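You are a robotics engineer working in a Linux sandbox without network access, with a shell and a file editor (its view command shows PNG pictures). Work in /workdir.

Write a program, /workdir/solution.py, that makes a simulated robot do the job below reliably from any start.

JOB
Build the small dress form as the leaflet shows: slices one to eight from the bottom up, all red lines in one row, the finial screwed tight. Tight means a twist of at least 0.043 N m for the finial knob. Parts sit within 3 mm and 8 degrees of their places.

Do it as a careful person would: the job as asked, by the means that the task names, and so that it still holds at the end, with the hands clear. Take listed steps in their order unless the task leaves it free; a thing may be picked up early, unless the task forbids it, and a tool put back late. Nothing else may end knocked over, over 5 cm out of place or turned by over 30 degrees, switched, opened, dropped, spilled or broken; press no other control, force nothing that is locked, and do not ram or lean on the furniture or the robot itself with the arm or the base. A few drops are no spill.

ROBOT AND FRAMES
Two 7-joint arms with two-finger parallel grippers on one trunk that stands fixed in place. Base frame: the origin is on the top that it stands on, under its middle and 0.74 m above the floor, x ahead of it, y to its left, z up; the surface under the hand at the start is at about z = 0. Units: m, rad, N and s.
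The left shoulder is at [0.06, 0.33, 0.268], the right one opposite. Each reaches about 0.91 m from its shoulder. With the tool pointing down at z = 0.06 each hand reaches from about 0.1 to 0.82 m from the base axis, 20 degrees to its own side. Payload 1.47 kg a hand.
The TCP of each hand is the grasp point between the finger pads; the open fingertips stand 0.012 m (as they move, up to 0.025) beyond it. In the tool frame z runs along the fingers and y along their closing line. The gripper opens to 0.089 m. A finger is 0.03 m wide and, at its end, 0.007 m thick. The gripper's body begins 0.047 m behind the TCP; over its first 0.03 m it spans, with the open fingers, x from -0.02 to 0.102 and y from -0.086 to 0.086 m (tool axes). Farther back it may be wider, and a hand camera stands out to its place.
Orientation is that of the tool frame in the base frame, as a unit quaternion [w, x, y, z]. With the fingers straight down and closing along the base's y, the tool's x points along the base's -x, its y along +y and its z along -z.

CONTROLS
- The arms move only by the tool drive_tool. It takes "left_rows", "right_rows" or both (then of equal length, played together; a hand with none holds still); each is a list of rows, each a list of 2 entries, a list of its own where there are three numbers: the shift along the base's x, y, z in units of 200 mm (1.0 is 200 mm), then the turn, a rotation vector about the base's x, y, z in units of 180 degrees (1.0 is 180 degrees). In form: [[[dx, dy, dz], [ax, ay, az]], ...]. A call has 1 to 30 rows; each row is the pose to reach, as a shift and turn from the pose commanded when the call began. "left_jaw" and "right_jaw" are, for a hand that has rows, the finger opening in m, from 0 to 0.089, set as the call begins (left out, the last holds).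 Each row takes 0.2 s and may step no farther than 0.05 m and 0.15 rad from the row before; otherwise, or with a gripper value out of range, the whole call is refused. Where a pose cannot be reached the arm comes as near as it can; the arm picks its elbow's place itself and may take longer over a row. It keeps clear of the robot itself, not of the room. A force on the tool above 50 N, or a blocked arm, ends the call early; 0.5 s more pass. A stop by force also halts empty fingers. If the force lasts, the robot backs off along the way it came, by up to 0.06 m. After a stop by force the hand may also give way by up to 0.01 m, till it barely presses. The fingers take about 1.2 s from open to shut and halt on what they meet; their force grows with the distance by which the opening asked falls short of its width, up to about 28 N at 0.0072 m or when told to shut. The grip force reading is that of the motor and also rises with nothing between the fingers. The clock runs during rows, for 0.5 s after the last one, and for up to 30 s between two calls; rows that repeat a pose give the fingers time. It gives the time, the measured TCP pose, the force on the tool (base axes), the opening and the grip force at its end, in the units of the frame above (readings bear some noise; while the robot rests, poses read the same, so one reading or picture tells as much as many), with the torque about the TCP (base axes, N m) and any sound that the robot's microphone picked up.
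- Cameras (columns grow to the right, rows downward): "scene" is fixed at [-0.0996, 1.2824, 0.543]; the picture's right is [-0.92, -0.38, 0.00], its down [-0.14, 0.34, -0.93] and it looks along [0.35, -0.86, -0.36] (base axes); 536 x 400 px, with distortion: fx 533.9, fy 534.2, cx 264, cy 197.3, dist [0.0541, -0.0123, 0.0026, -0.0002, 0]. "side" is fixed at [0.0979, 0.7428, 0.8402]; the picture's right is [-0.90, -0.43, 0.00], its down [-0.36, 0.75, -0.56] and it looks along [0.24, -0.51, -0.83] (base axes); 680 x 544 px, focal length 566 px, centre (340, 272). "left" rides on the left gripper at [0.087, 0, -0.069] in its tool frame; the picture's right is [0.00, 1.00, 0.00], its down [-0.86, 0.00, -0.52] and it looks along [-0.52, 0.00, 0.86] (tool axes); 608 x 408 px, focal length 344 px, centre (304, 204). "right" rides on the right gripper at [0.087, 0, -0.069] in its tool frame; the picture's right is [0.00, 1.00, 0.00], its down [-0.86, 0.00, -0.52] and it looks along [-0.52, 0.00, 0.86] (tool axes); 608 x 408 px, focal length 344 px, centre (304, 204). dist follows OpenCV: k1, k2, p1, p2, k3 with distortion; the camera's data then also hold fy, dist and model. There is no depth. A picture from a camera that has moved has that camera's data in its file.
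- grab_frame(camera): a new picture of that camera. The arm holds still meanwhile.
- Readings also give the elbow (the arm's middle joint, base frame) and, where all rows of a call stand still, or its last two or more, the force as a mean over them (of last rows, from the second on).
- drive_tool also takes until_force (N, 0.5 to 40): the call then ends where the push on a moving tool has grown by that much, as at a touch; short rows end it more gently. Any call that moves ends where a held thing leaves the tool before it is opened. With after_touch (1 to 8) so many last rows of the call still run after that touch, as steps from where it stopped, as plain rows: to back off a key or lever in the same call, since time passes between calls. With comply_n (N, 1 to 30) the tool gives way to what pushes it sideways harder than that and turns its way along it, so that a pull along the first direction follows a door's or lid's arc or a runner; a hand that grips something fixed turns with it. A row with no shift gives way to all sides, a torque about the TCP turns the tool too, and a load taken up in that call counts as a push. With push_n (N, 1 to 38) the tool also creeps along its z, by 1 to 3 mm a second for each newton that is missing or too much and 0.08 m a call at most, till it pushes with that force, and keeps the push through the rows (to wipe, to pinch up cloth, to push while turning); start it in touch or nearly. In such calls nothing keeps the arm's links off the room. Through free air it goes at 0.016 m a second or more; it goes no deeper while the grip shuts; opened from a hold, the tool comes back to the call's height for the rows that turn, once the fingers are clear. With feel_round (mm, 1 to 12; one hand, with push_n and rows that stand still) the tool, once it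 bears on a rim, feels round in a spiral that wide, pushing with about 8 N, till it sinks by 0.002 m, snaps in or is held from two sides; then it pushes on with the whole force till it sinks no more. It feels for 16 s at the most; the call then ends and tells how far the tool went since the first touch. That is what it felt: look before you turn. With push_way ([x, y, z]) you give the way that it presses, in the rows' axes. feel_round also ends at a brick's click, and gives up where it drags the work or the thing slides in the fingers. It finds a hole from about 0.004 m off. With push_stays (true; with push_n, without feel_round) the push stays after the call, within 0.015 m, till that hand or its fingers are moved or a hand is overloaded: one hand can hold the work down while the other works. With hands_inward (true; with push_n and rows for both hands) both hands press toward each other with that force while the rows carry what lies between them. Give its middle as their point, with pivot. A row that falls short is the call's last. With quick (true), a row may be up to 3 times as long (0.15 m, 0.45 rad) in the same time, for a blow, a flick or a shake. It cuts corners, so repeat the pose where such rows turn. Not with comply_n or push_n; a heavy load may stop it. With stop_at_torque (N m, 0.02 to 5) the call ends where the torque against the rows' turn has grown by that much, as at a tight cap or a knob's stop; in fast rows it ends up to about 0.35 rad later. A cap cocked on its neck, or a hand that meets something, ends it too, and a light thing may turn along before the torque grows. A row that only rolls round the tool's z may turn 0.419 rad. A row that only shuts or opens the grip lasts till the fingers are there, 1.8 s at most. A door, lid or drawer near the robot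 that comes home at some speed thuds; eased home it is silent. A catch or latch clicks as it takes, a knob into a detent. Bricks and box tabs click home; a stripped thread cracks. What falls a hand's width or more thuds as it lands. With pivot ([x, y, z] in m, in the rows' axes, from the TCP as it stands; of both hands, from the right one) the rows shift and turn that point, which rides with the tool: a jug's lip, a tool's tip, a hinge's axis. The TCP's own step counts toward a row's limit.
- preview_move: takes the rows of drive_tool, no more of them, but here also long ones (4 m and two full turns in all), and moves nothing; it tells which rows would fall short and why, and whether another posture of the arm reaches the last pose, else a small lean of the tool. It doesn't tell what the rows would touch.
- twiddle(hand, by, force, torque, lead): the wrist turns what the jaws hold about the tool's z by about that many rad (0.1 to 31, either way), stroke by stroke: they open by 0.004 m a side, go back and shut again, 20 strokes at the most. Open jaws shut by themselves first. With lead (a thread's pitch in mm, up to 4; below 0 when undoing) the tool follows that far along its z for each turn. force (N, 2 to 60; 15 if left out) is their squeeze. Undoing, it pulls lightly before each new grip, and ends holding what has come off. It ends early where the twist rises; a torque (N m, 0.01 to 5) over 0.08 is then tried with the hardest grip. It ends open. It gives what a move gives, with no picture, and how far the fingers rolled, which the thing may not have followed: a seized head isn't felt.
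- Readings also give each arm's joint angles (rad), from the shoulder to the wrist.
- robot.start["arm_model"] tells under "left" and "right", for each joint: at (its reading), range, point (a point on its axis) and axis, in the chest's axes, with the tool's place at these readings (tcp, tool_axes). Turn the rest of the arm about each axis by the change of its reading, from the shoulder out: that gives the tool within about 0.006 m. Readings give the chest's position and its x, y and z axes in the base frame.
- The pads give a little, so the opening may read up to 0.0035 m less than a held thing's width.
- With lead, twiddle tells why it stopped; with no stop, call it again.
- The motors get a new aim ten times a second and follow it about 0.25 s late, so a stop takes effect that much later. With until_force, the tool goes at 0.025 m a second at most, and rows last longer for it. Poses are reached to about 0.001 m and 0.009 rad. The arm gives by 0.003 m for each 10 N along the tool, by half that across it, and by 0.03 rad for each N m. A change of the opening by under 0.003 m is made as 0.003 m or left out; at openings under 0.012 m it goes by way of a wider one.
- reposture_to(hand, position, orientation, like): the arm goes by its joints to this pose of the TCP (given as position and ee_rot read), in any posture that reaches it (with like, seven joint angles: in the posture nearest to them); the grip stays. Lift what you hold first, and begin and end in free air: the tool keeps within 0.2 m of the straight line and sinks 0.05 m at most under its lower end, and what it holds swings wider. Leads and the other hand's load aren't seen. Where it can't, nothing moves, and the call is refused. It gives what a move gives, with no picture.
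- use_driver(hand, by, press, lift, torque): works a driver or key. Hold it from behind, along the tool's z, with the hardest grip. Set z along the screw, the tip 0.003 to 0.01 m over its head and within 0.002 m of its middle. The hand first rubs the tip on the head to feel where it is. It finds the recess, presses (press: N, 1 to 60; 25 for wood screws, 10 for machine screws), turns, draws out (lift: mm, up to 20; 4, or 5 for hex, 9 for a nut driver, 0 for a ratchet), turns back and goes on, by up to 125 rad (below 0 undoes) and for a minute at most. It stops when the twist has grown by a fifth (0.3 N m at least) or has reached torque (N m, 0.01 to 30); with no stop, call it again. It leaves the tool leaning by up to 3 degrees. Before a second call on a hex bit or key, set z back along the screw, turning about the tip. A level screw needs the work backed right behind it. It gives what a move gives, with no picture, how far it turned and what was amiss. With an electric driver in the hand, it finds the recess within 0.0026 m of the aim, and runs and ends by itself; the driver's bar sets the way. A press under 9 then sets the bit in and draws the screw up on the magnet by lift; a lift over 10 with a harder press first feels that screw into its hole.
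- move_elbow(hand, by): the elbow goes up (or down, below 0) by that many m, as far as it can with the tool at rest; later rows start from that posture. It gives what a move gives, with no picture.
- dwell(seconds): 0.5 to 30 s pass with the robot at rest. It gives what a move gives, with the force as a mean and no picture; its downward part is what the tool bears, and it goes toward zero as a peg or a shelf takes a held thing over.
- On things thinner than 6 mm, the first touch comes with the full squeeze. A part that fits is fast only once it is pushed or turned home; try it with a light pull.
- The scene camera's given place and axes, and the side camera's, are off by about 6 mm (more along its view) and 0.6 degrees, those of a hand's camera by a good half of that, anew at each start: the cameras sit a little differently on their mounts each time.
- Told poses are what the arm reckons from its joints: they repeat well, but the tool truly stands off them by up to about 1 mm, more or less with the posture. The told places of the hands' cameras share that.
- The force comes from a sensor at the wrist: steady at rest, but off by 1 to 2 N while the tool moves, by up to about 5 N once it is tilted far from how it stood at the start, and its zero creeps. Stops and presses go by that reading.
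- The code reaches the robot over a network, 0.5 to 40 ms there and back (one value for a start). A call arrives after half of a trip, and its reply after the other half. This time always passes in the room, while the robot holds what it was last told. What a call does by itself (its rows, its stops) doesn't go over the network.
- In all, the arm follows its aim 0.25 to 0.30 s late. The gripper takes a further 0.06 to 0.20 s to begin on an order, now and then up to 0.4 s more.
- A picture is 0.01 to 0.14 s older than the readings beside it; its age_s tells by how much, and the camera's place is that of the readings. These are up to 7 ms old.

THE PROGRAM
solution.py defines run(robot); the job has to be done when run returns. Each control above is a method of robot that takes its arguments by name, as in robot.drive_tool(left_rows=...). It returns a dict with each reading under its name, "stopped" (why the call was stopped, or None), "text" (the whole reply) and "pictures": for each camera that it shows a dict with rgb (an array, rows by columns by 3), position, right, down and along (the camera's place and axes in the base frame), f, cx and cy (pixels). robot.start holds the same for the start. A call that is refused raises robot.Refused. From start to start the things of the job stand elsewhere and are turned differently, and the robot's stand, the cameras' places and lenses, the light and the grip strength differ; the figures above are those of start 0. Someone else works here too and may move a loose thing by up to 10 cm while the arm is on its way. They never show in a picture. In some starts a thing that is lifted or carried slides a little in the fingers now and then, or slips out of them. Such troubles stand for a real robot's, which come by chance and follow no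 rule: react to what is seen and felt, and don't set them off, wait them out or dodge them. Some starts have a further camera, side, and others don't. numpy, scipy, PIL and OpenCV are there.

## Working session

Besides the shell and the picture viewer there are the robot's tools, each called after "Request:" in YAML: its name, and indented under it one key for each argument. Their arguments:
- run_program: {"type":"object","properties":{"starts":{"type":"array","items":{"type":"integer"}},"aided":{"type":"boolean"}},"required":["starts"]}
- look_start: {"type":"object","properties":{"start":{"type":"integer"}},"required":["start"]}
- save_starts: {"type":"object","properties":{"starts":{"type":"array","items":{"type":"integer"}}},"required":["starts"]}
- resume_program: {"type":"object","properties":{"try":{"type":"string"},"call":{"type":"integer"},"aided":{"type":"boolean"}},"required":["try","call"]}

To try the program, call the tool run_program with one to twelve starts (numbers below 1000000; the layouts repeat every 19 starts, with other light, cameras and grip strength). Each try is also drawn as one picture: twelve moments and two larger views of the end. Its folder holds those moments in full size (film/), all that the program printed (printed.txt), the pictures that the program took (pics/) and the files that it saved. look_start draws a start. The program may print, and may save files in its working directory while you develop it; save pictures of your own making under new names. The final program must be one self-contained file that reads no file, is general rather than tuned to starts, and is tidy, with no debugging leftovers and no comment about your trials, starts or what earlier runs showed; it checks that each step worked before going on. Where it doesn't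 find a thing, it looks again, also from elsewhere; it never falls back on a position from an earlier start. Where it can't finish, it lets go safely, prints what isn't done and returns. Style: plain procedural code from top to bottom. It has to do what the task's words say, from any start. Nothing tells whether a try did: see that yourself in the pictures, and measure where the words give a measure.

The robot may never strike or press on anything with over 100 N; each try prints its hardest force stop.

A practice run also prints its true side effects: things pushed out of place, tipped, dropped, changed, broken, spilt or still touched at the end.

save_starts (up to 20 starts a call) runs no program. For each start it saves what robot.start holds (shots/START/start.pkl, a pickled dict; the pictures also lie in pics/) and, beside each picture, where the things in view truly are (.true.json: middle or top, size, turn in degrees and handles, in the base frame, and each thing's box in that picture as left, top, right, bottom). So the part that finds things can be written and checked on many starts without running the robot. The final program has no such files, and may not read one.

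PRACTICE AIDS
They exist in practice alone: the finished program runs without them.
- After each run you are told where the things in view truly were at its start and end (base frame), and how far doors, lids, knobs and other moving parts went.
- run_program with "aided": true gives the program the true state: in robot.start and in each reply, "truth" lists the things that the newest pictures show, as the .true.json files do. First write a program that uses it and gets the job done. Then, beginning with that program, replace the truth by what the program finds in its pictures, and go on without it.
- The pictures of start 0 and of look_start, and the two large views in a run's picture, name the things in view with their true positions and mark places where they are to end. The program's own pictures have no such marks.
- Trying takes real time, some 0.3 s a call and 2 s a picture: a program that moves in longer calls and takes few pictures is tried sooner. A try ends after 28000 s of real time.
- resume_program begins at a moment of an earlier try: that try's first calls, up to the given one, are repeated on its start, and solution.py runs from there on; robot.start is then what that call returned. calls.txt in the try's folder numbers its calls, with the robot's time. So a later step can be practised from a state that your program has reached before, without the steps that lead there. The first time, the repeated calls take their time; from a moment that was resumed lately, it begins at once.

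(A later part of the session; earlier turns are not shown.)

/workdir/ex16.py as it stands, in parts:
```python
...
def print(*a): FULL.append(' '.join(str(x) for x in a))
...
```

```bash
cd /workdir && sed -n 1000,1480p solution.py
```

```text
    return apply(T, MODELS[name]["vertices"])[:, 2].min()


def tumbled_likeness(view, name, T):
    """How clearly the view shows the part at this pose, whichever side it is seen from (about 0 to 2)."""
    sight = unit(apply(inverse(T), camera_of(view)[:3, 3]))[2]
    face = MODELS[name]["faces"][int(sight < 0)]
    mark = mark_score(view, face, T[None])[0] if face and abs(sight) > 0.4 else 0.6
    if name in LINED:
        return edge_score(view, name, T) + mark
    return edge_score(view, name, T) + max(figure(view, name, T) + (mark - 0.6) / 3, mark - 0.4)    # a face may shine


def is_convincing(name, score):
    return score > (1.25 if name in LINED else 1.02)


def fit_freely(views, name, T):
    """Fits a part in any attitude to the views, from near T: (likeness, pose)."""
    fits, slack = [], [0.008, 0.008, 0.008, 0.2, 0.2, 0.2 if MODELS[name]["period"] else 1e-5]
    for spin in (0, 0.52, 1.05) if name == "stem" else (0,):
        fit, _ = refine(views, name, T @ turn(0, 0, spin), slack, (8, 7, 6, 5, 4, 3, 2, 2))
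        score = np.mean([tumbled_likeness(view, name, fit) for view in views])
        fits.append((score if lowest_point(name, fit) > -0.003 else 0.0, fit))
    return best_of(fits)


def tumbled_guesses(views, name, floor, allowed):
    """For each place at which the first view seems to show the part, the best (likeness, pose) over all views."""
    guesses = []
    for poses in (face_guesses if name in LINED else blob_guesses)(views[0], name, floor, allowed):
        found = [[best_shift(view, name, T, 0.004 if name in LINED else 0.01) for view in views] for T in poses]
        scores = np.array([np.mean([score for score, _ in shifted]) for shifted in found])
        starts, most = [], 8 if MODELS[name]["period"] else 40
        for k in np.argsort(-scores)[:np.sum(scores > max(0.25, 0.7 * scores.max()))]:
            if len(starts) < most and all(np.linalg.norm(rotvec(inverse(T) @ poses[k])) > 0.45 for T in starts):
                starts.append(np.mean([T for _, T in found[k]], 0))
        guesses += [best_of([fit_freely(views, name, T) for T in starts])] if starts else []
    return sorted(guesses, key=lambda guess: -guess[0])


def likeliest_pose(views, name, guess):
    """The pose, in any attitude and near the guess, that best explains some close views: (likeness, pose)."""
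    place, floor = middle_of(name, guess), max(lowest_point(name, guess), 0.0)
    fits = [fit_freely(views, name, search(views[0], name, guess, 0.006))]
    for k in range(len(views)):
        fits += tumbled_guesses(views[k:] + views[:k], name, floor,
                                lambda places: np.hypot(*(places - place)[:, :2].T) < 0.035)
    score, T = best_of(fits)
    if name == "finial" and is_convincing(name, score):    # it is so round that every attitude has to be tried
        middle = MODELS[name]["rise"] / 2 * UP
        poses = resting_poses(views[0], name, middle, apply(T, middle), 0.0, attitudes(0.3, 1))
        fits += [fit_freely(views, name, shift(*apply(T - pose, middle)) @ pose) for pose in poses]
    return best_of(fits)


def is_tumbled(name, T):
    return tilt_of(T) > (1.9 if name in LINED else 0.6)


def settled(name, T):
    """A measured pose made exact: flat if the part stands on the table or a tray, with y level if it has rolled."""
    x, y, _ = apply(T, MODELS[name]["rise"] * UP)
    floor = TRAY * (T[2, 3] > TRAY / 2)
    if tilt_of(T) < (0.04 if name in LINED else 0.4 if name == "finial" else 0.17):
        return upright(x, y, floor if abs(T[2, 3] - floor) < 0.004 else T[2, 3], yaw_of(T))
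    return T @ turn(0, 0, np.arctan2(-T[2, 1], -T[2, 0])) if is_tumbled(name, T) and name not in LINED else T


# ---------------------------------------------------------------- looking round

def fixed_balls(job):
    """What stands on the table and may hide a part: the arms' columns, the camera stand and the form."""
    columns = [arm["balls"][arm["link"] == 0] for arm in job["arm"].values()]
    return np.vstack([*columns, pedestal_balls()[:20], form_balls(job)])


def on_open_table(job, places):
    """Which places lie on the table, clear of the robot, the leaflet and the form."""
    aside, ahead = places[:, 1] - job["room"]["middle"], job["room"]["leaflet"] - places[:, 0]
    free = ball_gaps(places[:, None], 0.012, fixed_balls(job)) > 0
    return free & (places[:, 0] > -0.05) & (ahead > np.where(np.abs(aside) < 0.25, -0.01, -0.15)) & (aside > -0.68)


def anywhere(job):
    """A test that allows all places on the table, those by the form too."""
    return lambda places: on_open_table({**job, "form": None}, places)


def table_spots(job, x, y, reach_x, reach_y):
    """A grid of places round (x, y) at which a part might stand."""
    spots = np.mgrid[x - reach_x:x + reach_x:0.025, y - reach_y:y + reach_y:0.025, 0.02:0.021].reshape(3, -1).T
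    return spots[on_open_table(job, spots)]


def spots_shown(job, hand, tool, spots, distance):
    """Which spots the hand's camera would show well from this pose."""
    view = {**job["lens"][hand], "tool": tool, "mount": job["mount"][hand], "jaw": jaw_of(job, hand), "covers": []}
    eye, balls = camera_of(view)[:3, 3], fixed_balls(job)
    rays = spots - eye
    length = np.linalg.norm(rays, axis=1)
    shown = in_sight(view, project(view, spots), 0.035 * view["f"] / distance)
    shown &= (length < 1.25 * distance) & (rays[:, 2] < -0.72 * length)
    along = np.clip(unit(rays) @ (balls[:, :3] - eye).T, 0, length[:, None] - 0.02)
    passing = np.linalg.norm(eye + along[..., None] * unit(rays)[:, None] - balls[:, :3], axis=2)
    return shown & np.all(passing > np.minimum(balls[:, 3] + 0.01, cdist(spots, balls[:, :3]) - 0.005), axis=1)


def views_over(job, hand, spots, distance):
    """Moves the hand from one vantage to the next till its camera has shown the spots, and yields each view."""
    rng, tools = job["chance"], []
    for spot in spots[rng.integers(0, len(spots), 120)] if len(spots) else ():
        inward = job["arm"][hand]["point"][0] - spot
        tool = pointing_down(*spot, np.arctan2(inward[1], inward[0]) + rng.uniform(-1.9, 1.9), rng.uniform(-0.3, 0.3))
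        camera = tool @ job["mount"][hand]
        tools.append(shift(*(spot - apply(camera, [0, -0.12 * distance, distance]))) @ tool)
    if not tools:
        return
    Q, gaps = postures(job, hand, np.array(tools)[:, None])
    tools, Q = np.array(tools)[gaps > 0.015], Q[gaps > 0.015]
    shown = np.array([spots_shown(job, hand, tool, spots, distance) for tool in tools]).reshape(len(tools), len(spots))
    while shown.sum(1).max(initial=0) > min(2, len(spots) // 4):
        best = np.argmax(shown.sum(1) / (4 + np.abs(Q - joints(job, hand)).max(1)))
        if travel(job, hand, tools[best], Q[best]):
            yield look(job, hand)
            shown[:, shown[best]] = False
        shown[best] = False


def hands_near(job, y):
    return HANDS if y > job["room"]["middle"] else HANDS[::-1]


def views_round(job, T, height=0.0, distance=0.27):
    """Yields views of the table at some height: round the pose T if there is one, then all over."""
    middle = job["room"]["middle"]
    areas = [] if T is None else [(hand, T[0, 3], T[1, 3], 0.125, 0.125) for hand in hands_near(job, T[1, 3])]
    for reach_x, reach_y in ((0.26, 0.22), (0.36, 0.34)):
        areas += [(hand, 0.26, middle + side * reach_y, reach_x, reach_y) for hand, side in zip(HANDS[::-1], (-1, 1))]
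    for hand, *area in areas:
        park(job, other_hand(hand))
        yield from views_over(job, hand, table_spots(job, *area) + height * UP, distance)


def loose_parts(job):
    return ORDER[ORDER.index(job["top"]) + 1:]


def seat_of(job, name):
    return job["form"] @ shift(0, 0, SEATS[name])


def whereabouts(job):
    """The likeliest pose of each loose part that has been seen, and the view of it. No two share a place."""
    found = {}
    for _, name, T, view in sorted(job["sightings"], key=lambda sighting: -sighting[0]):
        if name not in found and all(np.linalg.norm((T - other)[:2, 3]) > 0.018 for other, _ in found.values()):
            found[name] = T, view
    return found


def forget(job, name):
    job["sightings"] = [sighting for sighting in job["sightings"] if sighting[1] != name]


def remember(job, name, T, view):
    """Notes a part's pose as surer than all earlier sightings."""
    forget(job, name)
    job["sightings"].append((2.0 + job["now"]["time"], name, T, view))


def note_parts(job, view):
    job["sightings"] += recognise(view, loose_parts(job), 0.003, lambda places: on_open_table(job, places))


def survey(job):
    """Looks over the table till all loose parts have been seen."""
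    for view in views_round(job, None):
        note_parts(job, view)
        if set(loose_parts(job)) <= set(whereabouts(job)):
            break


def close_views(job, place):
    """Up to three views of a place from close by and from different sides, the steepest first."""
    tools = np.array([pointing_down(*place, yaw, lean) @ shift(-0.02, 0, -back)
                      for yaw in np.arange(12) * np.pi / 6 for lean in (0.3, 0, -0.3) for back in (0.11, 0.17, 0.24)])
    views = []
    for hand in hands_near(job, place[1]):
        if len(views) < 2:
            park(job, other_hand(hand))
            set_jaw(job, hand, 0.02)
            Q, gaps = postures(job, hand, tools[:, None])
            eyes = (tools @ job["mount"][hand])[:, :3, 3] - place
            merit = unit(eyes)[:, 2] - 3 * np.linalg.norm(eyes, axis=1) - 0.01 * np.abs(Q - joints(job, hand)).max(1)
            for k in np.argsort(-merit):
                novel = all(unit(eyes[k]) @ unit(camera_of(view)[:3, 3] - place) < 0.84 for view in views)
                if len(views) < 3 and novel and gaps[k] > 0.005 \
                        and spots_shown(job, hand, tools[k], place[None], 0.3)[0] and travel(job, hand, tools[k], Q[k]):
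                    views.append(look(job, hand))
    return views


def examine(job, name, guess):
    """Looks closely where a part seems to be, and notes it if it is there, whichever way up. True if it is."""
    views = close_views(job, middle_of(name, guess))
    if len(views) < 2:
        return False
    score, T = likeliest_pose(views, name, guess)
    seated = sits_right(job, name, T) and min(edge_score(view, name, T) for view in views) > 0.42
    if not (is_convincing(name, score) or seated) or is_taken(job, name, T):
        return False
    remember(job, name, settled(name, T), views[0])
    return True


def is_taken(job, name, T):
    """Whether another part is known to be where this one would be."""
    others = [middle_of(other, pose) for other, (pose, _) in whereabouts(job).items() if other != name]
    others += [middle_of(other, seat_of(job, other)) for other in ORDER[:ORDER.index(job["top"]) + 1]]
    return cdist([middle_of(name, T)], others).min() < 0.011


def find_part(job, name, last):
    """Looks for a part that is missing: round its last place, all over the table and on the form. True if found."""
    seat, examined = seat_of(job, name), []
    if last is not None and np.linalg.norm((last - seat)[:2, 3]) < 0.06 and examine(job, name, seat):
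        return True
    for view in views_round(job, last):
        note_parts(job, view)
        guesses = [T for other, (T, _) in whereabouts(job).items() if other == name]
        guesses += [T for score, T in tumbled_guesses([view], name, 0.003, anywhere(job)) if is_convincing(name, score)]
        forget(job, name)
        for T in guesses:
            place = middle_of(name, T)
            if not is_taken(job, name, T) and all(np.linalg.norm(place - other) > 0.02 for other in examined):
                examined.append(place)
                if examine(job, name, T):
                    return True
    return examine(job, name, seat)


def find_form(job):
    """Looks for the foot, or for the highest slice on it. True if found."""
    name = "foot" if SEATS[job["top"]] < SEATS["slice 1"] else min(job["top"], "slice 8", key=ORDER.index)
    start = shift(0.3, 0.06, 0) if job["form"] is None else job["form"]
    for view in views_round(job, start, SEATS[name], 0.36 - 0.6 * SEATS[name]):
        found = recognise(view, [name], SEATS[name], anywhere(job))
        if found:
            T = best_of(found)[2]
            job["form"] = upright(T[0, 3], T[1, 3], 0, yaw_of(T))
            return True
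    return False


# ---------------------------------------------------------------- getting ready

def new_job(robot):
    """All that is known about the robot and the work. The room is taken as tight till it has been seen."""
    job = {"robot": robot, "now": dict(robot.start), "chance": np.random.default_rng(0),
           "arm": {hand: build_arm(robot.start, hand) for hand in HANDS},
           "shut": dict.fromkeys(HANDS, False), "form": None, "top": "foot",
           "sightings": [], "tried grips": [], "tried ways": []}
    arm, pictures = job["arm"]["right"], robot.start["pictures"]
    reached = np.min(ball_centres(arm, joints(job, "right"))[0, :, 1] - arm["balls"][:, 3])
    job["room"] = {"leaflet": 0.42, "middle": min(0.225, reached + WALL - 0.01)}
    job["told mount"] = {hand: inverse(tool_pose(job, hand)) @ told_camera(pictures[hand]) for hand in HANDS}
    job["mount"] = dict(job["told mount"])
    job["lens"] = {hand: make_view(pictures[hand], None, None, 0) for hand in HANDS}
    return job


def leaflet_edge(job, views):
    """How far ahead the leaflet begins: where, behind the foot, the yellow of the wood gives way to paper."""
    room = job["room"]
    points = np.moveaxis(np.mgrid[room["leaflet"] - 0.05:0.62:0.005, -0.08:0.081:0.01, :1], 0, -1)[:, :, 0]
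    points[..., 1] += room["middle"]
    yellow = []
    for view in views:
        places = project(view, points)
        seen = in_sight(view, places.reshape(-1, 2)).reshape(places.shape[:2])
        yellow.append(np.ma.array(np.log(pixels(view["rgb"], places) + 8) @ [1, 0, -1], mask=~seen))
    profile = np.ma.median(np.ma.hstack(yellow), axis=1).filled(0.0)
    drop = np.convolve(profile, [-0.25] * 4 + [0.25] * 4, "valid")
    return points[4 + drop.argmax(), 0, 0] - 0.012 if drop.max() > 0.15 else room["leaflet"]


def calibrate(job, hand):
    """Views the foot from all round to learn how the hand's camera truly sits. False if the foot didn't stay."""
    x, y, _ = job["form"][:3, 3]
    vantages = [(0.9, 0.08), (1.7, 0.2), (2.5, 0.07), (3.0, 0.1), (-2.5, 0.2), (-1.7, 0.08), (-0.9, 0.16), (0, 0.1)]
    tools = np.array([pointing_down(x, y, 0.01, yaw, lean) @ shift(0, 0, -back)
                      for yaw, back in vantages for lean in (0, 0.35, -0.3)])
    Q, gaps = postures(job, hand, tools[:, None], "table")
    chosen = np.argmax(gaps.reshape(-1, 3) > 0.012, axis=1) + 3 * np.arange(len(vantages))
    views = []
    for k in chosen[np.argsort(-Q[chosen, 6] * np.sign(joints(job, hand)[6]))]:
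        if gaps[k] > 0.012 and travel(job, hand, tools[k], Q[k]):
            views.append(look(job, hand))
            if edge_score(views[-1], "foot", measure(views[-1:], "foot", job["form"], 0.025, 0.02)) < 0.35:
                return False
    if len(views) < 4:
        return False
    T, mount = refine(views, "foot", job["form"], [0.01, 0.01, 0.0005, 0.002, 0.002, 0.1],
                      (25, 10, 9, 9, 7, 6, 5, 4, 3, 2, 2), [0.005] * 3 + [0.01] * 3)
    views = [{**view, "mount": mount} for view in views]
    if min(edge_score(view, "foot", T) for view in views) < 0.45:
        return False
    job["mount"][hand], job["form"] = mount, upright(T[0, 3], T[1, 3], 0, yaw_of(T))
    job["room"]["leaflet"] = leaflet_edge(job, views)
    return True


def get_ready(job):
    """Finds the foot, calibrates both hand cameras on it and surveys the parts. True if building can begin."""
    for hand in HANDS:
        set_jaw(job, hand, 0.02)
    if not find_form(job):
        return False
    x, y, _ = job["form"][:3, 3]
    job["room"] = {"leaflet": max(job["room"]["leaflet"] - 0.01, x + 0.12), "middle": y}
    for hand in HANDS:
        for attempt in range(5):
            park(job, other_hand(hand))
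            if calibrate(job, hand):
                break
            if attempt == 4 or not find_form(job):
                return False
    survey(job)
    return True


# ---------------------------------------------------------------- ways to hold a part
# A grip is (the tool's pose in the part's frame, the width held, a drawback).

LEANS = (0.3, -0.3, 0.45, -0.45, 0.6, 0.9)


def upright_grips(name, leans):
    """Keyed parts are held by their pegs, round ones by the body."""
    model = MODELS[name]
    over = model["rise"] + 0.001
    if not model["period"]:
        holds = [(0, 0.0055, yaw, off, 2 * model["radius"], 0.3 * abs(off))
                 for yaw in np.arange(12) * np.pi / 6 for off in ((0, 0.007, -0.007) if leans == (0,) else (0,))]
    elif name in ("stem", "slice 8"):
        holds = [(0, over, yaw, 0, 0.0102 if name == "stem" else 0.008, 0) for yaw in np.arange(4) * np.pi / 2]
    else:
        holds = [(-0.00065, over, yaw, 0, 0.0316, 0) for yaw in (np.pi / 2, -np.pi / 2)]
        holds += [(-0.012, over, yaw + side, 0, 0.009, 0.011) for yaw in (-0.5, 0, 0.5) for side in (0, np.pi)]
    return [(pointing_down(x, 0, z + 0.005 * abs(np.sin(lean)), yaw, lean)
             @ shift(off + 0.01 * np.sign(lean), 0, -fingertip(width)), width, drawback + 0.01 * abs(lean))
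            for x, z, yaw, off, width, drawback in holds for lean in leans]


def finger_room(name, T, tool, width, tip):
    """How far the fingers' corners, at z = tip in the tool's frame, stay above the part's lowest point."""
    corners = [[x, side * (width / 2 + 0.007), tip] for x in (-0.015, 0.015) for side in (-1, 1)]
    return apply(tool, corners)[:, 2].min() - lowest_point(name, T)


def righted(name, T, G, width):
    """How this grip can best set down a part that lay at T, at the origin: so that it stands, or else on its side."""
    for tilt in [*np.arange(0, 0.7, 0.07), *np.arange(1.6, tilt_of(T), 0.1), tilt_of(T)]:
        pose = turn(*(tilt_of(T) - tilt) * unit(np.cross(T[:3, 2], UP))) @ T
        pose[:3, 3] = 0, 0, -(MODELS[name]["vertices"] @ pose[2, :3]).min()
        tool = pose @ G
        steep = tool[2, 2] < -0.57 and tool[2, 0] > -0.53
        if steep and finger_room(name, pose, tool, width, fingertip(width)) > 0.0005:
            break
    return pose


def tumbled_grips(name, T):
    """Grips on the body: from its underside for a slice or the plate, else from above and best so as to right it."""
    lined, grips = name in LINED, []
    core = turn(np.pi, 0, 0) if lined else shift(0, 0, 0.012 if name == "finial" else 0.008) @ turn(0, -tilt_of(T), 0)
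    yaws = np.arange(4) * np.pi / 2 if lined or abs(T[2, 2]) < 0.3 else (0, np.pi)
    ways = [(0.009, 0), (0.019, 0)] if lined else [(0.011, roll) for roll in (0, 0.3, -0.3, 0.55, -0.55)]
    for yaw, lean, off, (depth, roll) in product(yaws, (0, 0.25, -0.25, 0.5, -0.45, 0.8), (0, 0.008, -0.008), ways):
        tips = turn(0, 0, roll) @ core @ pointing_down(0, 0, 0, yaw, lean) @ shift(off, 0, depth)
        x, y, z = apply(inverse(tips), MODELS[name]["vertices"]).T
        under = np.abs(x) < 0.015
        raised = max(0.0, 0.002 - finger_room(name, T, T @ tips, np.ptp(y[under]), 0)) / max(-(T @ tips)[2, 2], 0.1)
        between = y[under & (z < -raised)]
        if raised < depth - 0.003 and len(between) > 8 and np.ptp(between) < OPEN - 0.012:
            width = np.ptp(between)
            G = tips @ shift(0, between.max() - width / 2, -fingertip(width) - raised)
            wedge = np.ptp(y[under]) - width
            left = 25 * abs(off) + abs(lean) / 2 if lined else max(tilt_of(righted(name, T, G, width)), 0.35)
            grips.append((G, width, 0.03 * left + 0.4 * raised + 3 * wedge + 0.02 * abs(roll)))
    return grips


def in_the_way(job, name, tool, width):
    """The other loose parts that the open fingers would meet on their way down to this tool pose."""
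    names = []
    for other, (T, _) in whereabouts(job).items():
        x, y, z = apply(inverse(tool) @ T, MODELS[other]["vertices"]).T
        if other != name and np.any((np.abs(x) < 0.016) & (np.abs(y) < width / 2 + 0.014) & (z < fingertip(width))):
            names.append(other)
    return names


def crowding(view, name, T, G, width):
    """How much stands where the fingers would come down beside the part."""
    x, y = np.meshgrid(np.arange(-0.018, 0.0181, 0.002), width / 2 + np.arange(0.001, 0.017, 0.002))
    prints = np.vstack([np.column_stack([x.ravel(), side * y.ravel(), np.full(x.size, 0.022)]) for side in (1, -1)])
    slope = roughness(covered_by(view, name, T), apply(T @ G, prints))
    return np.maximum(np.nan_to_num(slope, nan=0.03) - 0.025, 0).mean()


def seat_turns(name):
    """The turns about the form's axis with which a part may be brought to its seat."""
    return [turn(0, 0, yaw) for yaw in np.arange(0, 6.2, MODELS[name]["period"] or np.pi / 6)]


def seat_stroke(name, seat, held):
    """The tool's poses for setting a part on: beside and above the seat, on it, and any rolls needed there."""
    tool = seat @ inverse(held)
    aside = apply(held, MODELS[name]["body"])[:, 0].max() + 0.012
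    rolled = [seat @ turn(0, 0, -roll) @ inverse(held) for roll in (0.8, 1.6) if name == "neck block"]
    return [shift(0, 0, 0.05) @ tool @ shift(-max(aside, 0.03), 0, 0), tool, *rolled]


def tried(job, hand, tools):
    """For each tool pose, a drawback that grows each time that this hand has tried it at this step of the job."""
    earlier = [tool for who, tool in job["tried grips"] if who == hand]
    return sum(0.02 * (np.abs(tools - tool).max((1, 2)) < 0.1) for tool in earlier)


def choose_grip(job, hand, name, leans, to_seat):
    """The hand's best grip on a part as (tool in the part's frame, width, posture above it), or None."""
    T, view = whereabouts(job)[name]
    grips = tumbled_grips(name, T) if is_tumbled(name, T) else upright_grips(name, leans)
    if not grips:
        return None
    options, widths, drawbacks = (np.array(column) for column in zip(*grips))
    tools = T @ options
    Q, gaps = postures(job, hand, np.stack([tools @ shift(0, 0, -0.07), tools], 1), "table")
    if to_seat:
        served = options if MODELS[name]["period"] else options[:1]
        strokes = [seat_stroke(name, seat_of(job, name) @ spin, inverse(G))
                   for G in served for spin in seat_turns(name)]
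        gaps = np.minimum(gaps, postures(job, hand, strokes, "form")[1].reshape(len(served), -1).max(1))
    if is_tumbled(name, T) or not MODELS[name]["period"]:
        drawbacks = drawbacks + [1.5 * crowding(view, name, T, G, width)
                                 + 0.03 * len(in_the_way(job, name, T @ G, width)) for G, width, _ in grips]
    merit = np.minimum(gaps, 0.015) - drawbacks - 0.0005 * np.abs(Q[:, 6]) - tried(job, hand, tools)
    best = first_reachable(job, hand, Q, merit, gaps > 0)
    return None if best is None else (options[best], widths[best], Q[best])


def plan_grip(job, name):
    """The hand and grip for a part, and whether that grip also serves to set it on the form."""
    T = whereabouts(job)[name][0]
    kinds = [(LEANS, False)] if is_tumbled(name, T) else [((0,), True), ((0,), False), (LEANS, False)]
    ways = [(hand, *kind) for kind in kinds for hand in hands_near(job, T[1, 3])]
    earlier = [way for where, way in job["tried ways"] if np.linalg.norm(where - T[:3, 3]) < 0.05]
    for hand, leans, to_seat in sorted(ways, key=lambda way: earlier.count(way) // 2):
        park(job, other_hand(hand))
        grip = choose_grip(job, hand, name, leans, to_seat)
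        if grip is not None:
            job["tried ways"].append((T[:3, 3], (hand, leans, to_seat)))
            return hand, grip, to_seat
    return None, None, False


# ---------------------------------------------------------------- taking a part and putting it down

def back_off(job, hand, distance=0.06):
    return glide(job, hand, tool_pose(job, hand) @ shift(0, 0, -distance), 0.015)


def holding(job, hand, width):
    return abs(jaw_of(job, hand) - width) < 0.003


def is_loaded(job, hand):
    return job["shut"][hand] and jaw_of(job, hand) > 0.004
```

```bash
cd /workdir && sed -n 1480,1945p solution.py
```

```text
def let_go(job, hand):
    set_jaw(job, hand, jaw_of(job, hand) + 0.012)
    back_off(job, hand)


def grasp(job, hand, name, T, G, width, posture):
    """Measures a part from close by and shuts the fingers on it. Gives its pose in the tool's frame, or None."""
    set_jaw(job, hand, width + 0.012)
    job["tried grips"].append((hand, T @ G))
    if not travel(job, hand, T @ G @ shift(0, 0, -0.07), posture):
        return None
    forget(job, name)
    views, flat = [look(job, hand)], tilt_of(T) < 0.2 and T[2, 3] < 0.012
    T = measure(views, name, T, 0.012, 0.01 if flat else 0.05)
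    if not (likeness(views[0], name, T) if flat else edge_score(views[0], name, T) > 0.38):
        back_off(job, hand, 0.03)
        return None
    glide(job, hand, settled(name, T) @ G @ shift(0, 0, -0.03), 0.012, until_force=6)
    views.append(look(job, hand))
    T = measure(views, name, T, 0.003, 0.05)
    if edge_score(views[1], name, T) > 0.35:
        T = settled(name, T)
        if not glide(job, hand, T @ G, 0.005, until_force=6) and is_tumbled(name, T):    # a finger is on a tray's rim
            back_off(job, hand, 0.002)
        if np.linalg.norm((T @ G - tool_pose(job, hand))[:3, 3]) < (0.0115 if is_tumbled(name, T) else 0.0025):
            set_jaw(job, hand, 0)
            if holding(job, hand, width):
                return inverse(tool_pose(job, hand)) @ T
            set_jaw(job, hand, width + 0.012)
    back_off(job, hand)
    return None


def lower(job, hand, goal, force):
    """Sinks slowly to just under goal, or till the tool meets something. Gives the height left above goal."""
    rows = rows_to(job, hand, shift(0, 0, -0.003) @ goal, 0.001)
    across, spin = rows[-1]
    early = np.minimum(1, np.arange(1, len(rows) + 1) / 3)
    rows = [([*across[:2] * part, move[2]], spin * part) for (move, _), part in zip(rows, early)]
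    drive(job, hand, rows, until_force=force)
    return (tool_pose(job, hand) - goal)[2, 3]


def free_spots(job, hand, name):
    """A few bare places, well within the hand's reach, that have room for the part; the best first."""
    room, step = job["room"], 0.0025
    grid = np.stack(np.mgrid[0.05:0.6:step, room["middle"] - 0.55:room["middle"] + 0.45:step, 0.004:0.005], 3)[:, :, 0]
    spots = grid.reshape(-1, 3)
    away = cdist(spots[:, :2], [job["arm"][hand]["point"][0, :2], job["arm"][other_hand(hand)]["point"][0, :2],
                                (0.05, 0), job["form"][:2, 3], whereabouts(job)[name][0][:2, 3]])
    aside = spots[:, 1] - room["middle"]
    handy = np.all(away[:, :4] > [0.22, 0.22, 0.16, 0.15], axis=1) & (away[:, 0] < 0.55)
    handy &= (aside < 0.37) & (aside > -0.48) & (spots[:, 0] < room["leaflet"] + 0.08)
    handy &= (spots[:, 0] < room["leaflet"] - 0.05) | (np.abs(aside) > 0.33)
    park(job, other_hand(hand))
    for wanted in (handy & (away[:, 4] < 0.28), handy):
        for view in views_over(job, hand, spots[wanted][::97], 0.33):
            bare = (roughness(view, grid) < 0.04).astype(np.uint8)
            space = cv2.distanceTransform(bare, cv2.DIST_L2, 5).ravel() * step
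            space *= wanted & (np.linalg.norm(spots - camera_of(view)[:3, 3], axis=1) < 0.4)
            fit = np.flatnonzero(space > max(MODELS[name]["radius"] + 0.007, 0.035))
            fit = fit[np.argsort(0.1 * np.abs(away[fit, 0] - 0.36) - np.minimum(space[fit], 0.06))]
            if len(fit):
                return list(spots[fit[::len(fit) // 5 + 1], :2])
    return []


def put_down(job, hand, name, held, T, places):
    """Sets the held part down as upright as it can: at one of these places, or else back at T, where it lay.

    Gives the part's pose, or None.
    """
    pose = righted(name, T, inverse(held), jaw_of(job, hand))
    for (x, y), room in [(place, 0.005) for place in places] + [(T[:2, 3], -0.003)]:
        poses = level_poses([(x, y, 0)], np.arange(12) * np.pi / 6) @ pose
        tools = poses @ inverse(held)
        strokes = np.stack([shift(0, 0, 0.06) @ tools, tools, tools @ shift(0, 0, -0.06)], 1)
        Q, gaps = postures(job, hand, strokes, "table")
        merit = np.minimum(gaps, 0.03) - 0.001 * np.abs(Q - joints(job, hand)).max(1)
        best = first_reachable(job, hand, Q, merit, gaps > room)
        if best is not None and travel(job, hand, strokes[best, 0], Q[best]):
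            glide(job, hand, shift(0, 0, 0.016) @ tools[best], 0.012, until_force=6)
            if is_loaded(job, hand):
                lower(job, hand, tools[best], 4)
            if is_loaded(job, hand):
                let_go(job, hand)
                return shift(0, 0, TRAY / 2) @ poses[best]
        if not is_loaded(job, hand):
            break
    return None


def unload(job, hand):
    """If the hand still holds something, lowers it straight down till it touches and lets go."""
    if is_loaded(job, hand):
        tool = tool_pose(job, hand)
        glide(job, hand, shift(0, 0, 0.02 - tool[2, 3]) @ tool, 0.01, until_force=4)
        set_jaw(job, hand, jaw_of(job, hand) + 0.012)
        glide(job, hand, shift(0, 0, 0.06) @ tool_pose(job, hand), 0.015)


def plan_meeting(job, giver, name, held):
    """Where the other hand can take an upturned part by its pegs: (its pose, giver's posture, grip), or None."""
    taker = other_hand(giver)
    grips = [grip for grip in upright_grips(name, (0,)) if grip[2] == 0]
    toward = np.pi / 2 * (1 if taker == "left" else -1)
    low, high = [0.2, -0.15, 0.16, toward - 1, 1, 0], [0.42, 0.15, 0.38, toward + 1, 1.8, 6.3]
    poses = np.array([upright(x, y, z, bearing) @ turn(0, slope, 0) @ turn(0, 0, spin)
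                      for x, y, z, bearing, slope, spin in job["chance"].uniform(low, high, (150, 6))])
    poses = poses[np.linalg.norm((poses - job["form"])[:, :2, 3], axis=1) > 0.08]
    gives = np.stack([poses @ inverse(held), poses @ inverse(held) @ shift(0, 0, -0.06)], 1)
    Q, gaps = level_postures(job, giver, gives, "table")
    merit = np.minimum(gaps, 0.025) - 0.001 * np.abs(Q - joints(job, giver)).sum(1)
    for k in np.argsort(-merit)[:min(40, np.sum(gaps > 0.01))]:
        met = supposing(job, giver, Q[k])
        tools = np.array([poses[k] @ G for G, _, _ in grips])
        P, room = level_postures(met, taker, np.stack([tools @ shift(0, 0, -0.07), tools], 1), "form")
        best = first_reachable(met, taker, P, room, room > 0.008)
        if best is not None and gaps[k] > 0.01 and route(job, giver, joints(job, giver), Q[k]):
            return poses[k], Q[k], (*grips[best][:2], P[best])
    return None


def hand_over(job, giver, name, held):
    """Passes an upturned part to the other hand. Gives the hand that then holds it, and its pose in that hand."""
    for _ in range(3):
        plan = plan_meeting(job, giver, name, held) if is_loaded(job, giver) else None
        if plan and travel(job, giver, plan[0] @ inverse(held), plan[1]) and is_loaded(job, giver):
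            taken = grasp(job, other_hand(giver), name, tool_pose(job, giver) @ held, *plan[2])
            if taken is not None:
                let_go(job, giver)
                park(job, giver)
                return other_hand(giver), taken
            park(job, other_hand(giver))
    return giver, held


# ---------------------------------------------------------------- setting a part on the form

def pose_in_hand(view, name, held):
    """The held part's pose in the tool's frame as this view shows it, or None if it isn't there."""
    T = search(view, name, view["tool"] @ held, 0.005, np.radians([0, -4, 4, -8, 8, -12, 12]) if name in LINED else [0])
    T, _ = refine([view], name, T, [0.003, 0.003, 0.002, 0.03, 0.03, 0.1 if name in LINED else 1e-5])
    return inverse(view["tool"]) @ T if edge_score(view, name, T) > 0.4 else None


def askew(job, name, T):
    """How far a part's red line is turned from the foot's."""
    return wrap(yaw_of(T) - yaw_of(job["form"])) if name in LINED else 0.0


def aim_on_top(job, view, name):
    """The pose at which the part is to go on, measured from the form's top; None if the top isn't there."""
    top = job["top"]
    T = measure([view], top, seat_of(job, top), 0.01)
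    if edge_score(view, top, T) < 0.36:
        return None
    off = (T - seat_of(job, top))[:2, 3]
    if np.linalg.norm(off) > 0.004:
        job["form"] = shift(*off, 0) @ job["form"]
    return upright(*T[:2, 3], SEATS[name], yaw_of(job["form"]) + askew(job, top, T))


def press_home(job, hand, name, seat, held, feel):
    """Lowers the held part onto the pegs, and if it may, feels round for them. True if it went home."""
    goal = seat @ inverse(held)
    if name == "finial":
        return lower(job, hand, goal, 5) < 0.0063
    if name == "neck block":    # nothing shows how its square socket is turned, so it is tried in small steps
        for roll in np.arange(0.0, 1.6, 0.075):
            goal = seat @ turn(0, 0, -roll) @ inverse(held)
            if roll:
                glide(job, hand, shift(0, 0, 0.003) @ tool_pose(job, hand))
                glide(job, hand, shift(0, 0, 0.0105) @ goal, 0.001)
            if lower(job, hand, goal, 5) < 0.002 or jaw_of(job, hand) < 0.004:
                return True
        return False
    if lower(job, hand, goal, 7) > 0.0025 and feel and jaw_of(job, hand) > 0.004:
        drive(job, hand, [(np.zeros(3), np.zeros(3))] * 3, push_n=8, feel_round=3)
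    return (tool_pose(job, hand) - goal)[2, 3] < 0.0025


def square_up(job, hand, name, held):
    """Brings the seated part, within the joints' play, to the form's axis and red line, so that errors don't add up."""
    glide(job, hand, shift(0, 0, 0.0018) @ tool_pose(job, hand))    # takes the pressure off
    if MODELS[name]["period"]:
        held = pose_in_hand(look(job, hand), name, held)
    if held is not None:
        T = tool_pose(job, hand) @ held
        off = (job["form"] - T)[:2, 3]
        off = unit(off) * np.clip(np.linalg.norm(off) - 0.0003, 0, 0.002)
        back = np.clip(-askew(job, name, T), -0.2, 0.2)
        if np.linalg.norm(off) > 0.0003 or abs(back) > 0.02:
            glide(job, hand, shift(*off, 0) @ T @ turn(0, 0, back) @ inverse(held), 0.0005)


def set_on(job, hand, name, held, width):
    """Brings the held part to the form and seats it. True if it went home; the hand then still holds it."""
    for attempt in range(4):
        spins = seat_turns(name)
        strokes = [seat_stroke(name, seat_of(job, name) @ spin, held) for spin in spins]
        Q, gaps = postures(job, hand, strokes, "form")
        best = np.argmax(np.minimum(gaps, 0.02) - 0.001 * np.abs(Q - joints(job, hand)).max(1))
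        if gaps[best] < -0.003 or not travel(job, hand, strokes[best][0], Q[best]) or not holding(job, hand, width):
            return False
        view = look(job, hand)
        held = pose_in_hand(view, name, held)
        if held is None:
            return False
        seat = aim_on_top(job, covered_by(view, name, view["tool"] @ held), name)
        if seat is None:
            back_off(job, hand, 0.04)
            if not find_form(job):
                return False
            park(job, other_hand(hand))
            continue
        seat = seat @ spins[best]
        for height, stride in ((0.024, 0.015), (0.013, 0.006)):
            if holding(job, hand, width):
                glide(job, hand, shift(0, 0, height) @ seat @ inverse(held), stride)
        again = pose_in_hand(look(job, hand), name, held)
        if again is not None and np.abs(apply(again - held, MODELS[name]["vertices"])[:, :2]).max() > 0.0012:
            held = again
        for _ in range(2):
            hover = shift(0, 0, 0.013) @ seat @ inverse(held)
            if np.linalg.norm((hover - tool_pose(job, hand))[:2, 3]) > 0.0004:
                glide(job, hand, hover, 0.003)
        if holding(job, hand, width) and press_home(job, hand, name, seat, held, attempt > 0):
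            if holding(job, hand, width) and name != "finial":
                square_up(job, hand, name, held)
            return holding(job, hand, width)
        back_off(job, hand, 0.04)
        if not holding(job, hand, width):
            return False
    return False


def sits_right(job, name, T):
    x, y, z = (T - seat_of(job, name))[:3, 3]
    return np.hypot(x, y) < 0.005 and abs(askew(job, name, T)) < 0.14 and tilt_of(T) < 0.1 \
        and -0.005 < z < (0.007 if name == "finial" else 0.0035)


def is_seated(job, view, name):
    """Whether the view shows the part on its seat."""
    T = measure([view], name, seat_of(job, name), 0.006)
    return edge_score(view, name, T) > 0.36 and sits_right(job, name, T)


def move_part(job, name, hand, grip, to_seat):
    """Takes a part to its seat, or else to a free spot where it stands better. Gives where it was last known to be."""
    T = whereabouts(job)[name][0]
    upturned = name in LINED and is_tumbled(name, T)
    places = [] if to_seat else free_spots(job, other_hand(hand) if upturned else hand, name)
    park(job, other_hand(hand))
    held = grasp(job, hand, name, T, *grip)
    if held is None:
        return T
    back_off(job, hand)
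    if upturned:
        hand, held = hand_over(job, hand, name, held)
    if to_seat and holding(job, hand, grip[1]) and set_on(job, hand, name, held, grip[1]):
        let_go(job, hand)
        if is_seated(job, look(job, hand), name):
            job["top"] = name
    elif is_loaded(job, hand):
        T = put_down(job, hand, name, held, T, places)
        if T is not None and tilt_of(T) < 0.01:
            remember(job, name, T, look(job, hand))
    unload(job, hand)
    last = tool_pose(job, hand) @ held
    if job["shut"][hand]:    # the part has slipped out; the fingers must not open between its pegs
        back_off(job, hand, 0.03)
        set_jaw(job, hand, 0.02)
    return last


def make_room(job, name, tool, width):
    """Sets aside a neighbour that keeps the fingers from a part. True if there was one to take."""
    for other in in_the_way(job, name, tool, width):
        hand, grip, _ = plan_grip(job, other)
        if hand is not None:
            move_part(job, other, hand, grip, False)
            return True
    return False


def add_part(job, name):
    """Finds a part and sets it on the form, trying again where something goes wrong. True if it is on."""
    last = None
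    for _ in range(14):
        if name not in whereabouts(job) and not find_part(job, name, last):
            return False
        last = whereabouts(job)[name][0]
        if sits_right(job, name, last):
            job["top"] = name
        else:
            hand, grip, to_seat = plan_grip(job, name)
            if hand is None or make_room(job, name, last @ grip[0], grip[1]):
                forget(job, name)
            else:
                last = move_part(job, name, hand, grip, to_seat)
        if job["top"] == name:
            forget(job, name)
            return True
    return False


# ---------------------------------------------------------------- screwing the finial tight

def side_grips():
    """Level grips on the chest, each (the tool's pose in the form's frame, the width held, a drawback)."""
    holds = [(-0.0048, 0.166, yaw, 0, 0.0547, 0) for yaw in (0, np.pi)]
    holds += [(0, 0.15, yaw, rise, 0.073, 0.005) for yaw in (np.pi / 2, -np.pi / 2) for rise in (0, 0.2)]
    return [(pointing_down(0, y, z, yaw + skew, rise - np.pi / 2) @ shift(0, 0, -0.006),
             width, drawback + 0.06 * abs(skew))
            for y, z, yaw, rise, width, drawback in holds for skew in (0, 0.2, -0.2)]


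def plan_screwing(job, hand):
    """The hand's grip on the finial as (tool pose, posture above it), or None."""
    G = pointing_down(0, 0, 0.004 + fingertip(2 * MODELS["finial"]["radius"]), 0)
    tools = [seat_of(job, "finial") @ spin @ G for spin in seat_turns("finial")]
    strokes = [[shift(0, 0, 0.06) @ tool, *(tool @ turn(0, 0, 1.05 * k) for k in range(4))] for tool in tools]
    Q, gaps = postures(job, hand, strokes, "form")
    best = first_reachable(job, hand, Q, np.minimum(gaps, 0.02) - 0.002 * np.abs(np.abs(Q[:, 6]) - np.pi / 2), gaps > 0)
    return None if best is None else (tools[best], Q[best])


def plan_steadying(job):
    """The best grip on the chest that leaves the finial to the other hand: (hand, grip, width, posture), or None."""
    options, widths, drawbacks = (np.array(column) for column in zip(*side_grips()))
    tools, plans = job["form"] @ options, []
    for hand in HANDS:
        Q, gaps = level_postures(job, hand, np.stack([tools @ shift(0, 0, -0.085), tools], 1), "form")
        effort = 0.001 * np.abs(Q - joints(job, hand)).sum(1)
        merit = np.minimum(gaps, 0.025) - drawbacks - effort - tried(job, hand, tools)
        plans += [(merit[k], hand, k, Q[k]) for k in np.flatnonzero(gaps > 0.003)]
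    for _, hand, k, Q in sorted(plans, key=lambda plan: -plan[0]):
        (gripping,), _ = solve_joints(job["arm"][hand], tools[k:k + 1], Q[None])
        if plan_screwing(supposing(job, hand, gripping), other_hand(hand)) and route(job, hand, joints(job, hand), Q):
            return hand, options[k], widths[k], Q
    return None


def measure_torso(job, hand):
    """The pose of the pile of slices as a level hand sees it, or None if it isn't there."""
    view = look(job, hand)
    T, _ = refine([view], "torso", job["form"], [0.004, 0.004, 0.0005, 0.001, 0.001, 0.02], (20, 8, 6, 5, 4, 3, 2, 2))
    return T if edge_score(view, "torso", T) > 0.3 else None


def steady(job, hand, G, width, posture):
    """Takes the form by its chest. True if the hand holds it."""
    set_jaw(job, hand, OPEN)
    job["tried grips"].append((hand, job["form"] @ G))
    if not travel(job, hand, job["form"] @ G @ shift(0, 0, -0.085), posture):
        return False
    T = measure_torso(job, hand)
    if T is None:
        return False
    if glide(job, hand, shift(*(T - job["form"])[:2, 3], 0) @ job["form"] @ G, 0.008, until_force=5):
        set_jaw(job, hand, 0)
        if holding(job, hand, width):
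            return True
    release_form(job, hand)
    return False


def release_form(job, hand):
    set_jaw(job, hand, OPEN)
    back_off(job, hand, 0.085)


def measure_finial(job, hand):
    """The finial's pose on the form as a hand above it sees it, or None if it isn't there."""
    view = look(job, hand)
    T = measure([view], "finial", shift(0, 0, 0.002) @ seat_of(job, "finial"), 0.008)
    return T if edge_score(view, "finial", T) > 0.4 else None


def centre_form(job, holder):
    """The steadying hand brings the finial back over the foot's middle. Gives the finial's pose, or None."""
    for _ in range(3):
        T = measure_finial(job, other_hand(holder))
        if T is None or not 0.001 < np.linalg.norm((job["form"] - T)[:2, 3]) < 0.006:
            break
        glide(job, holder, shift(*0.7 * (job["form"] - T)[:2, 3], 0) @ tool_pose(job, holder), 0.001)
    return T


def screw_down(job, hand):
    """Turns the finial till the twist has risen to what is asked. True if it has and the finial is down."""
    width = 2 * MODELS["finial"]["radius"]
    set_jaw(job, hand, width + 0.012)
    plan = plan_screwing(job, hand)
    if plan is None or not travel(job, hand, shift(0, 0, 0.06) @ plan[0], plan[1]):
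        return False
    T = measure_finial(job, hand)
    if T is None:
        return False
    tight, grip = False, shift(*(T - seat_of(job, "finial"))[:2, 3], 0) @ plan[0]
    for _ in range(14):    # the fingers creep up the round knob, so they are set anew for each turn
        if not glide(job, hand, grip, 0.008, until_force=5):
            break
        reply = call(job, "twiddle", hand=hand, by=2 * np.pi, force=15, torque=TWIST, lead=1.0)
        tight = "rose to the torque" in reply["text"]
        if tight or reply["stopped"]:
            break
    if tight:    # the screwing has dragged the neck block to one end of its play: bring it back to the middle
        set_jaw(job, hand, 0)
        glide(job, hand, tool_pose(job, hand) @ turn(0, 0, -0.1))
    set_jaw(job, hand, width + 0.012)
    back_off(job, hand)
    T = centre_form(job, other_hand(hand))
    return tight and T is not None and sits_right(job, "finial", T) and T[2, 3] < SEATS["finial"] + 0.003


def tighten(job):
    """One hand steadies the form while the other screws the finial down. True if it is tight."""
    for attempt in range(4):
        if attempt and not find_form(job):
            return False
        for hand in HANDS:
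            park(job, hand)
        plan = plan_steadying(job)
        if plan and steady(job, *plan):
            holder = plan[0]
            tight = screw_down(job, other_hand(holder))
            park(job, other_hand(holder))
            release_form(job, holder)
            if tight:
                return measure_torso(job, holder) is not None
    return False


# ---------------------------------------------------------------- the job

def build(job):
    """Does the job's steps in their order. Gives what isn't done, or None."""
    if not get_ready(job):
        return "the foot wasn't found or didn't stay in place, so nothing is built"
    for name in loose_parts(job):
        if not add_part(job, name):
            return "these parts are not on the form: " + ", ".join(loose_parts(job))
        job.update({"tried grips": [], "tried ways": []})
        print(name, "is on")
    return None if tighten(job) else "the finial isn't known to be tight"


def run(robot):
    job = new_job(robot)
    try:
        undone = build(job)
    except robot.Refused as refusal:
        undone = f"the work stopped with the {job['top']} on top, as a move was refused ({refusal})"
    for hand in HANDS:
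        unload(job, hand)
    for hand in HANDS:
        park(job, hand)
    print("Not done: " + undone if undone else "The dress form is built and its finial is tight.")
```

```bash
cd /workdir && cat show.py; ls runs/038_start118/pics | grep png | tr '\n' ' ' | cut -c1-5000; python3 - <<'E'
import re
n=0
for l in open('runs/038_start118/calls.txt'):
    if 'grab_frame' in l:
        n+=1
        c=int(l.split()[0])
        if 355<c<470: print(n,l.strip())
E
```

```text
from dev import *
run=sys.argv[1]; L=load(run); V=views_of(L)
sel=[int(a) for a in sys.argv[2:]]
if len(sel)==2 and sel[0]<sel[1]: V=[v for v in V if sel[0]<=v['l']['n']<=sel[1]]
elif sel: V=[v for v in V if v['l']['n'] in sel]
ims=[]
for v in V:
    im=cv2.resize(v['rgb'].astype(np.uint8),None,fx=1,fy=1)
    for j,(n,T) in enumerate(v['l'].get('fits',[])):
        line=outline(v,MODELS[n],T,5)
        for p in line['places']: cv2.circle(im,tuple((p*16).astype(int)),12,[(0,255,0),(255,0,255),(0,0,255)][j%3],-1,cv2.LINE_AA,4)
    im=im[::-1,::-1].copy(); cv2.putText(im,f"{v['l']['n']} {v['hand']} {v['tag']}",(5,18),0,0.6,(0,0,255),2); ims.append(im)
mos(ims,3,'v/a.png')
000_left.png 000_right.png 000_scene.png 000_side.png 007_right.png 012_left.png 014_left.png 017_left.png 019_left.png 021_left.png 024_left.png 026_left.png 028_left.png 032_right.png 035_right.png 037_right.png 039_right.png 042_right.png 044_right.png 047_right.png 050_right.png 052_right.png 054_right.png 057_right.png 060_right.png 063_right.png 065_right.png 068_right.png 070_right.png 073_right.png 075_right.png 079_left.png 081_left.png 086_right.png 089_right.png 095_right.png 098_right.png 104_right.png 107_right.png 112_left.png 114_left.png 120_left.png 124_left.png 127_left.png 132_left.png 137_right.png 139_right.png 145_right.png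 148_right.png 154_right.png 157_right.png 161_left.png 164_left.png 169_left.png 172_left.png 178_left.png 182_left.png 187_right.png 189_right.png 196_right.png 199_right.png 203_right.png 207_right.png 211_left.png 213_left.png 220_left.png 223_left.png 226_left.png 231_left.png 235_right.png 237_right.png 244_right.png 247_right.png 250_right.png 255_right.png 258_left.png 261_left.png 263_left.png 273_left.png 276_left.png 279_left.png 285_left.png 288_left.png 294_left.png 298_left.png 302_right.png 304_right.png 311_right.png 314_right.png 317_right.png 321_right.png 327_left.png 329_left.png 335_left.png 338_left.png 343_left.png 347_left.png 351_left.png 353_left.png 359_left.png 363_left.png 370_left.png 374_right.png 376_right.png 388_left.png 390_left.png 392_left.png 397_right.png 400_right.png 402_right.png 405_right.png 407_right.png 412_right.png 414_right.png 426_right.png 429_right.png 431_right.png 433_right.png 435_right.png 438_right.png 441_right.png 455_right.png 459_right.png 461_right.png 463_right.png 466_right.png 468_right.png 474_right.png 477_right.png 482_right.png 488_left.png 490_left.png 492_left.png 494_left.png 499_right.png 506_left.png 508_left.png 510_left.png 515_right.png 521_left.png 523_left.png 526_left.png 534_right.png 537_right.png 540_right.png 543_right.png 545_right.png 547_right.png 551_right.png 554_right.png 556_right.png 565_right.png 569_right.png 572_right.png 575_right.png 577_right.png 579_right.png 582_right.png 584_right.png 586_right.png 589_right.png 591_right.png 593_right.png 596_left.png 598_left.png 600_left.png 603_right.png 605_right.png 607_right.png 609_right.png 613_right.png 615_right.png 618_right.png 621_right.png 624_right.png 627_right.png 629_right.png 631_right.png 635_left.png 638_left.png 640_left.png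 643_left.png 645_left.png 647_left.png 649_left.png 651_left.png 654_left.png 656_left.png 658_left.png 660_left.png 663_right.png 665_right.png 668_right.png 670_right.png 672_right.png 676_right.png 678_right.png 681_right.png 683_right.png 686_right.png 688_right.png 690_right.png 692_right.png 695_right.png 698_right.png 701_right.png 704_left.png 707_left.png 709_left.png 712_left.png 714_left.png 716_left.png 718_left.png 721_left.png 723_left.png 725_left.png 728_left.png 730_left.png 732_left.png 736_left.png 738_left.png 740_left.png 742_left.png 744_left.png 746_left.png 748_left.png 751_left.png 754_left.png 757_left.png 759_left.png 761_left.png 764_left.png 766_left.png 768_left.png 770_left.png 773_left.png 777_left.png 780_left.png 782_left.png 784_left.png 787_left.png 789_left.png 791_left.png 794_left.png 796_left.png 798_left.png 801_left.png 804_left.png 806_left.png 808_left.png 812_left.png 815_left.png 817_left.png 
105 358 451.2 s grab_frame
106 360 453.6 s grab_frame
107 363 456.5 s grab_frame
108 365 468.0 s grab_frame
109 369 474.4 s grab_frame
110 371 476.8 s grab_frame
111 382 495.9 s grab_frame
112 385 498.8 s grab_frame
113 387 500.3 s grab_frame
114 389 502.3 s grab_frame
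115 391 514.4 s grab_frame
116 394 519.6 s grab_frame
117 396 521.9 s grab_frame
118 409 546.6 s grab_frame
119 412 550.5 s grab_frame
120 414 552.3 s grab_frame
121 416 554.0 s grab_frame
122 419 565.9 s grab_frame
123 421 568.2 s grab_frame
124 427 576.5 s grab_frame
125 430 578.8 s grab_frame
126 434 584.2 s grab_frame
127 440 593.5 s grab_frame
128 442 595.8 s grab_frame
129 444 597.3 s grab_frame
130 446 598.6 s grab_frame
131 451 608.5 s grab_frame
132 457 618.0 s grab_frame
133 459 620.4 s grab_frame
134 461 622.8 s grab_frame
135 466 630.8 s grab_frame
```

```bash
cd /workdir && cat > pm.py <<'E'
import sys,glob,os,cv2,numpy as np
run=sys.argv[1]; a,b=int(sys.argv[2]),int(sys.argv[3]); cols=int(sys.argv[4]) if len(sys.argv)>4 else 4
sc=float(sys.argv[5]) if len(sys.argv)>5 else 0.66
fs=sorted(f for f in glob.glob(run+'/pics/*.png') if not os.path.basename(f).startswith('000'))
ims=[]
for k,f in enumerate(fs,1):
    if a<=k<=b:
        im=cv2.imread(f)[::-1,::-1].copy(); im=cv2.resize(im,None,fx=sc,fy=sc,interpolation=cv2.INTER_AREA)
        cv2.putText(im,f"{k} {os.path.basename(f)}",(5,18),0,0.5,(255,0,0),2); ims.append(im)
while len(ims)%cols: ims.append(ims[0]*0)
cv2.imwrite('v/a.png',np.vstack([np.hstack(ims[i:i+cols]) for i in range(0,len(ims),cols)]))
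E
python3 pm.py runs/038_start118 111 130 4 0.66
```

```text
(no output)
```

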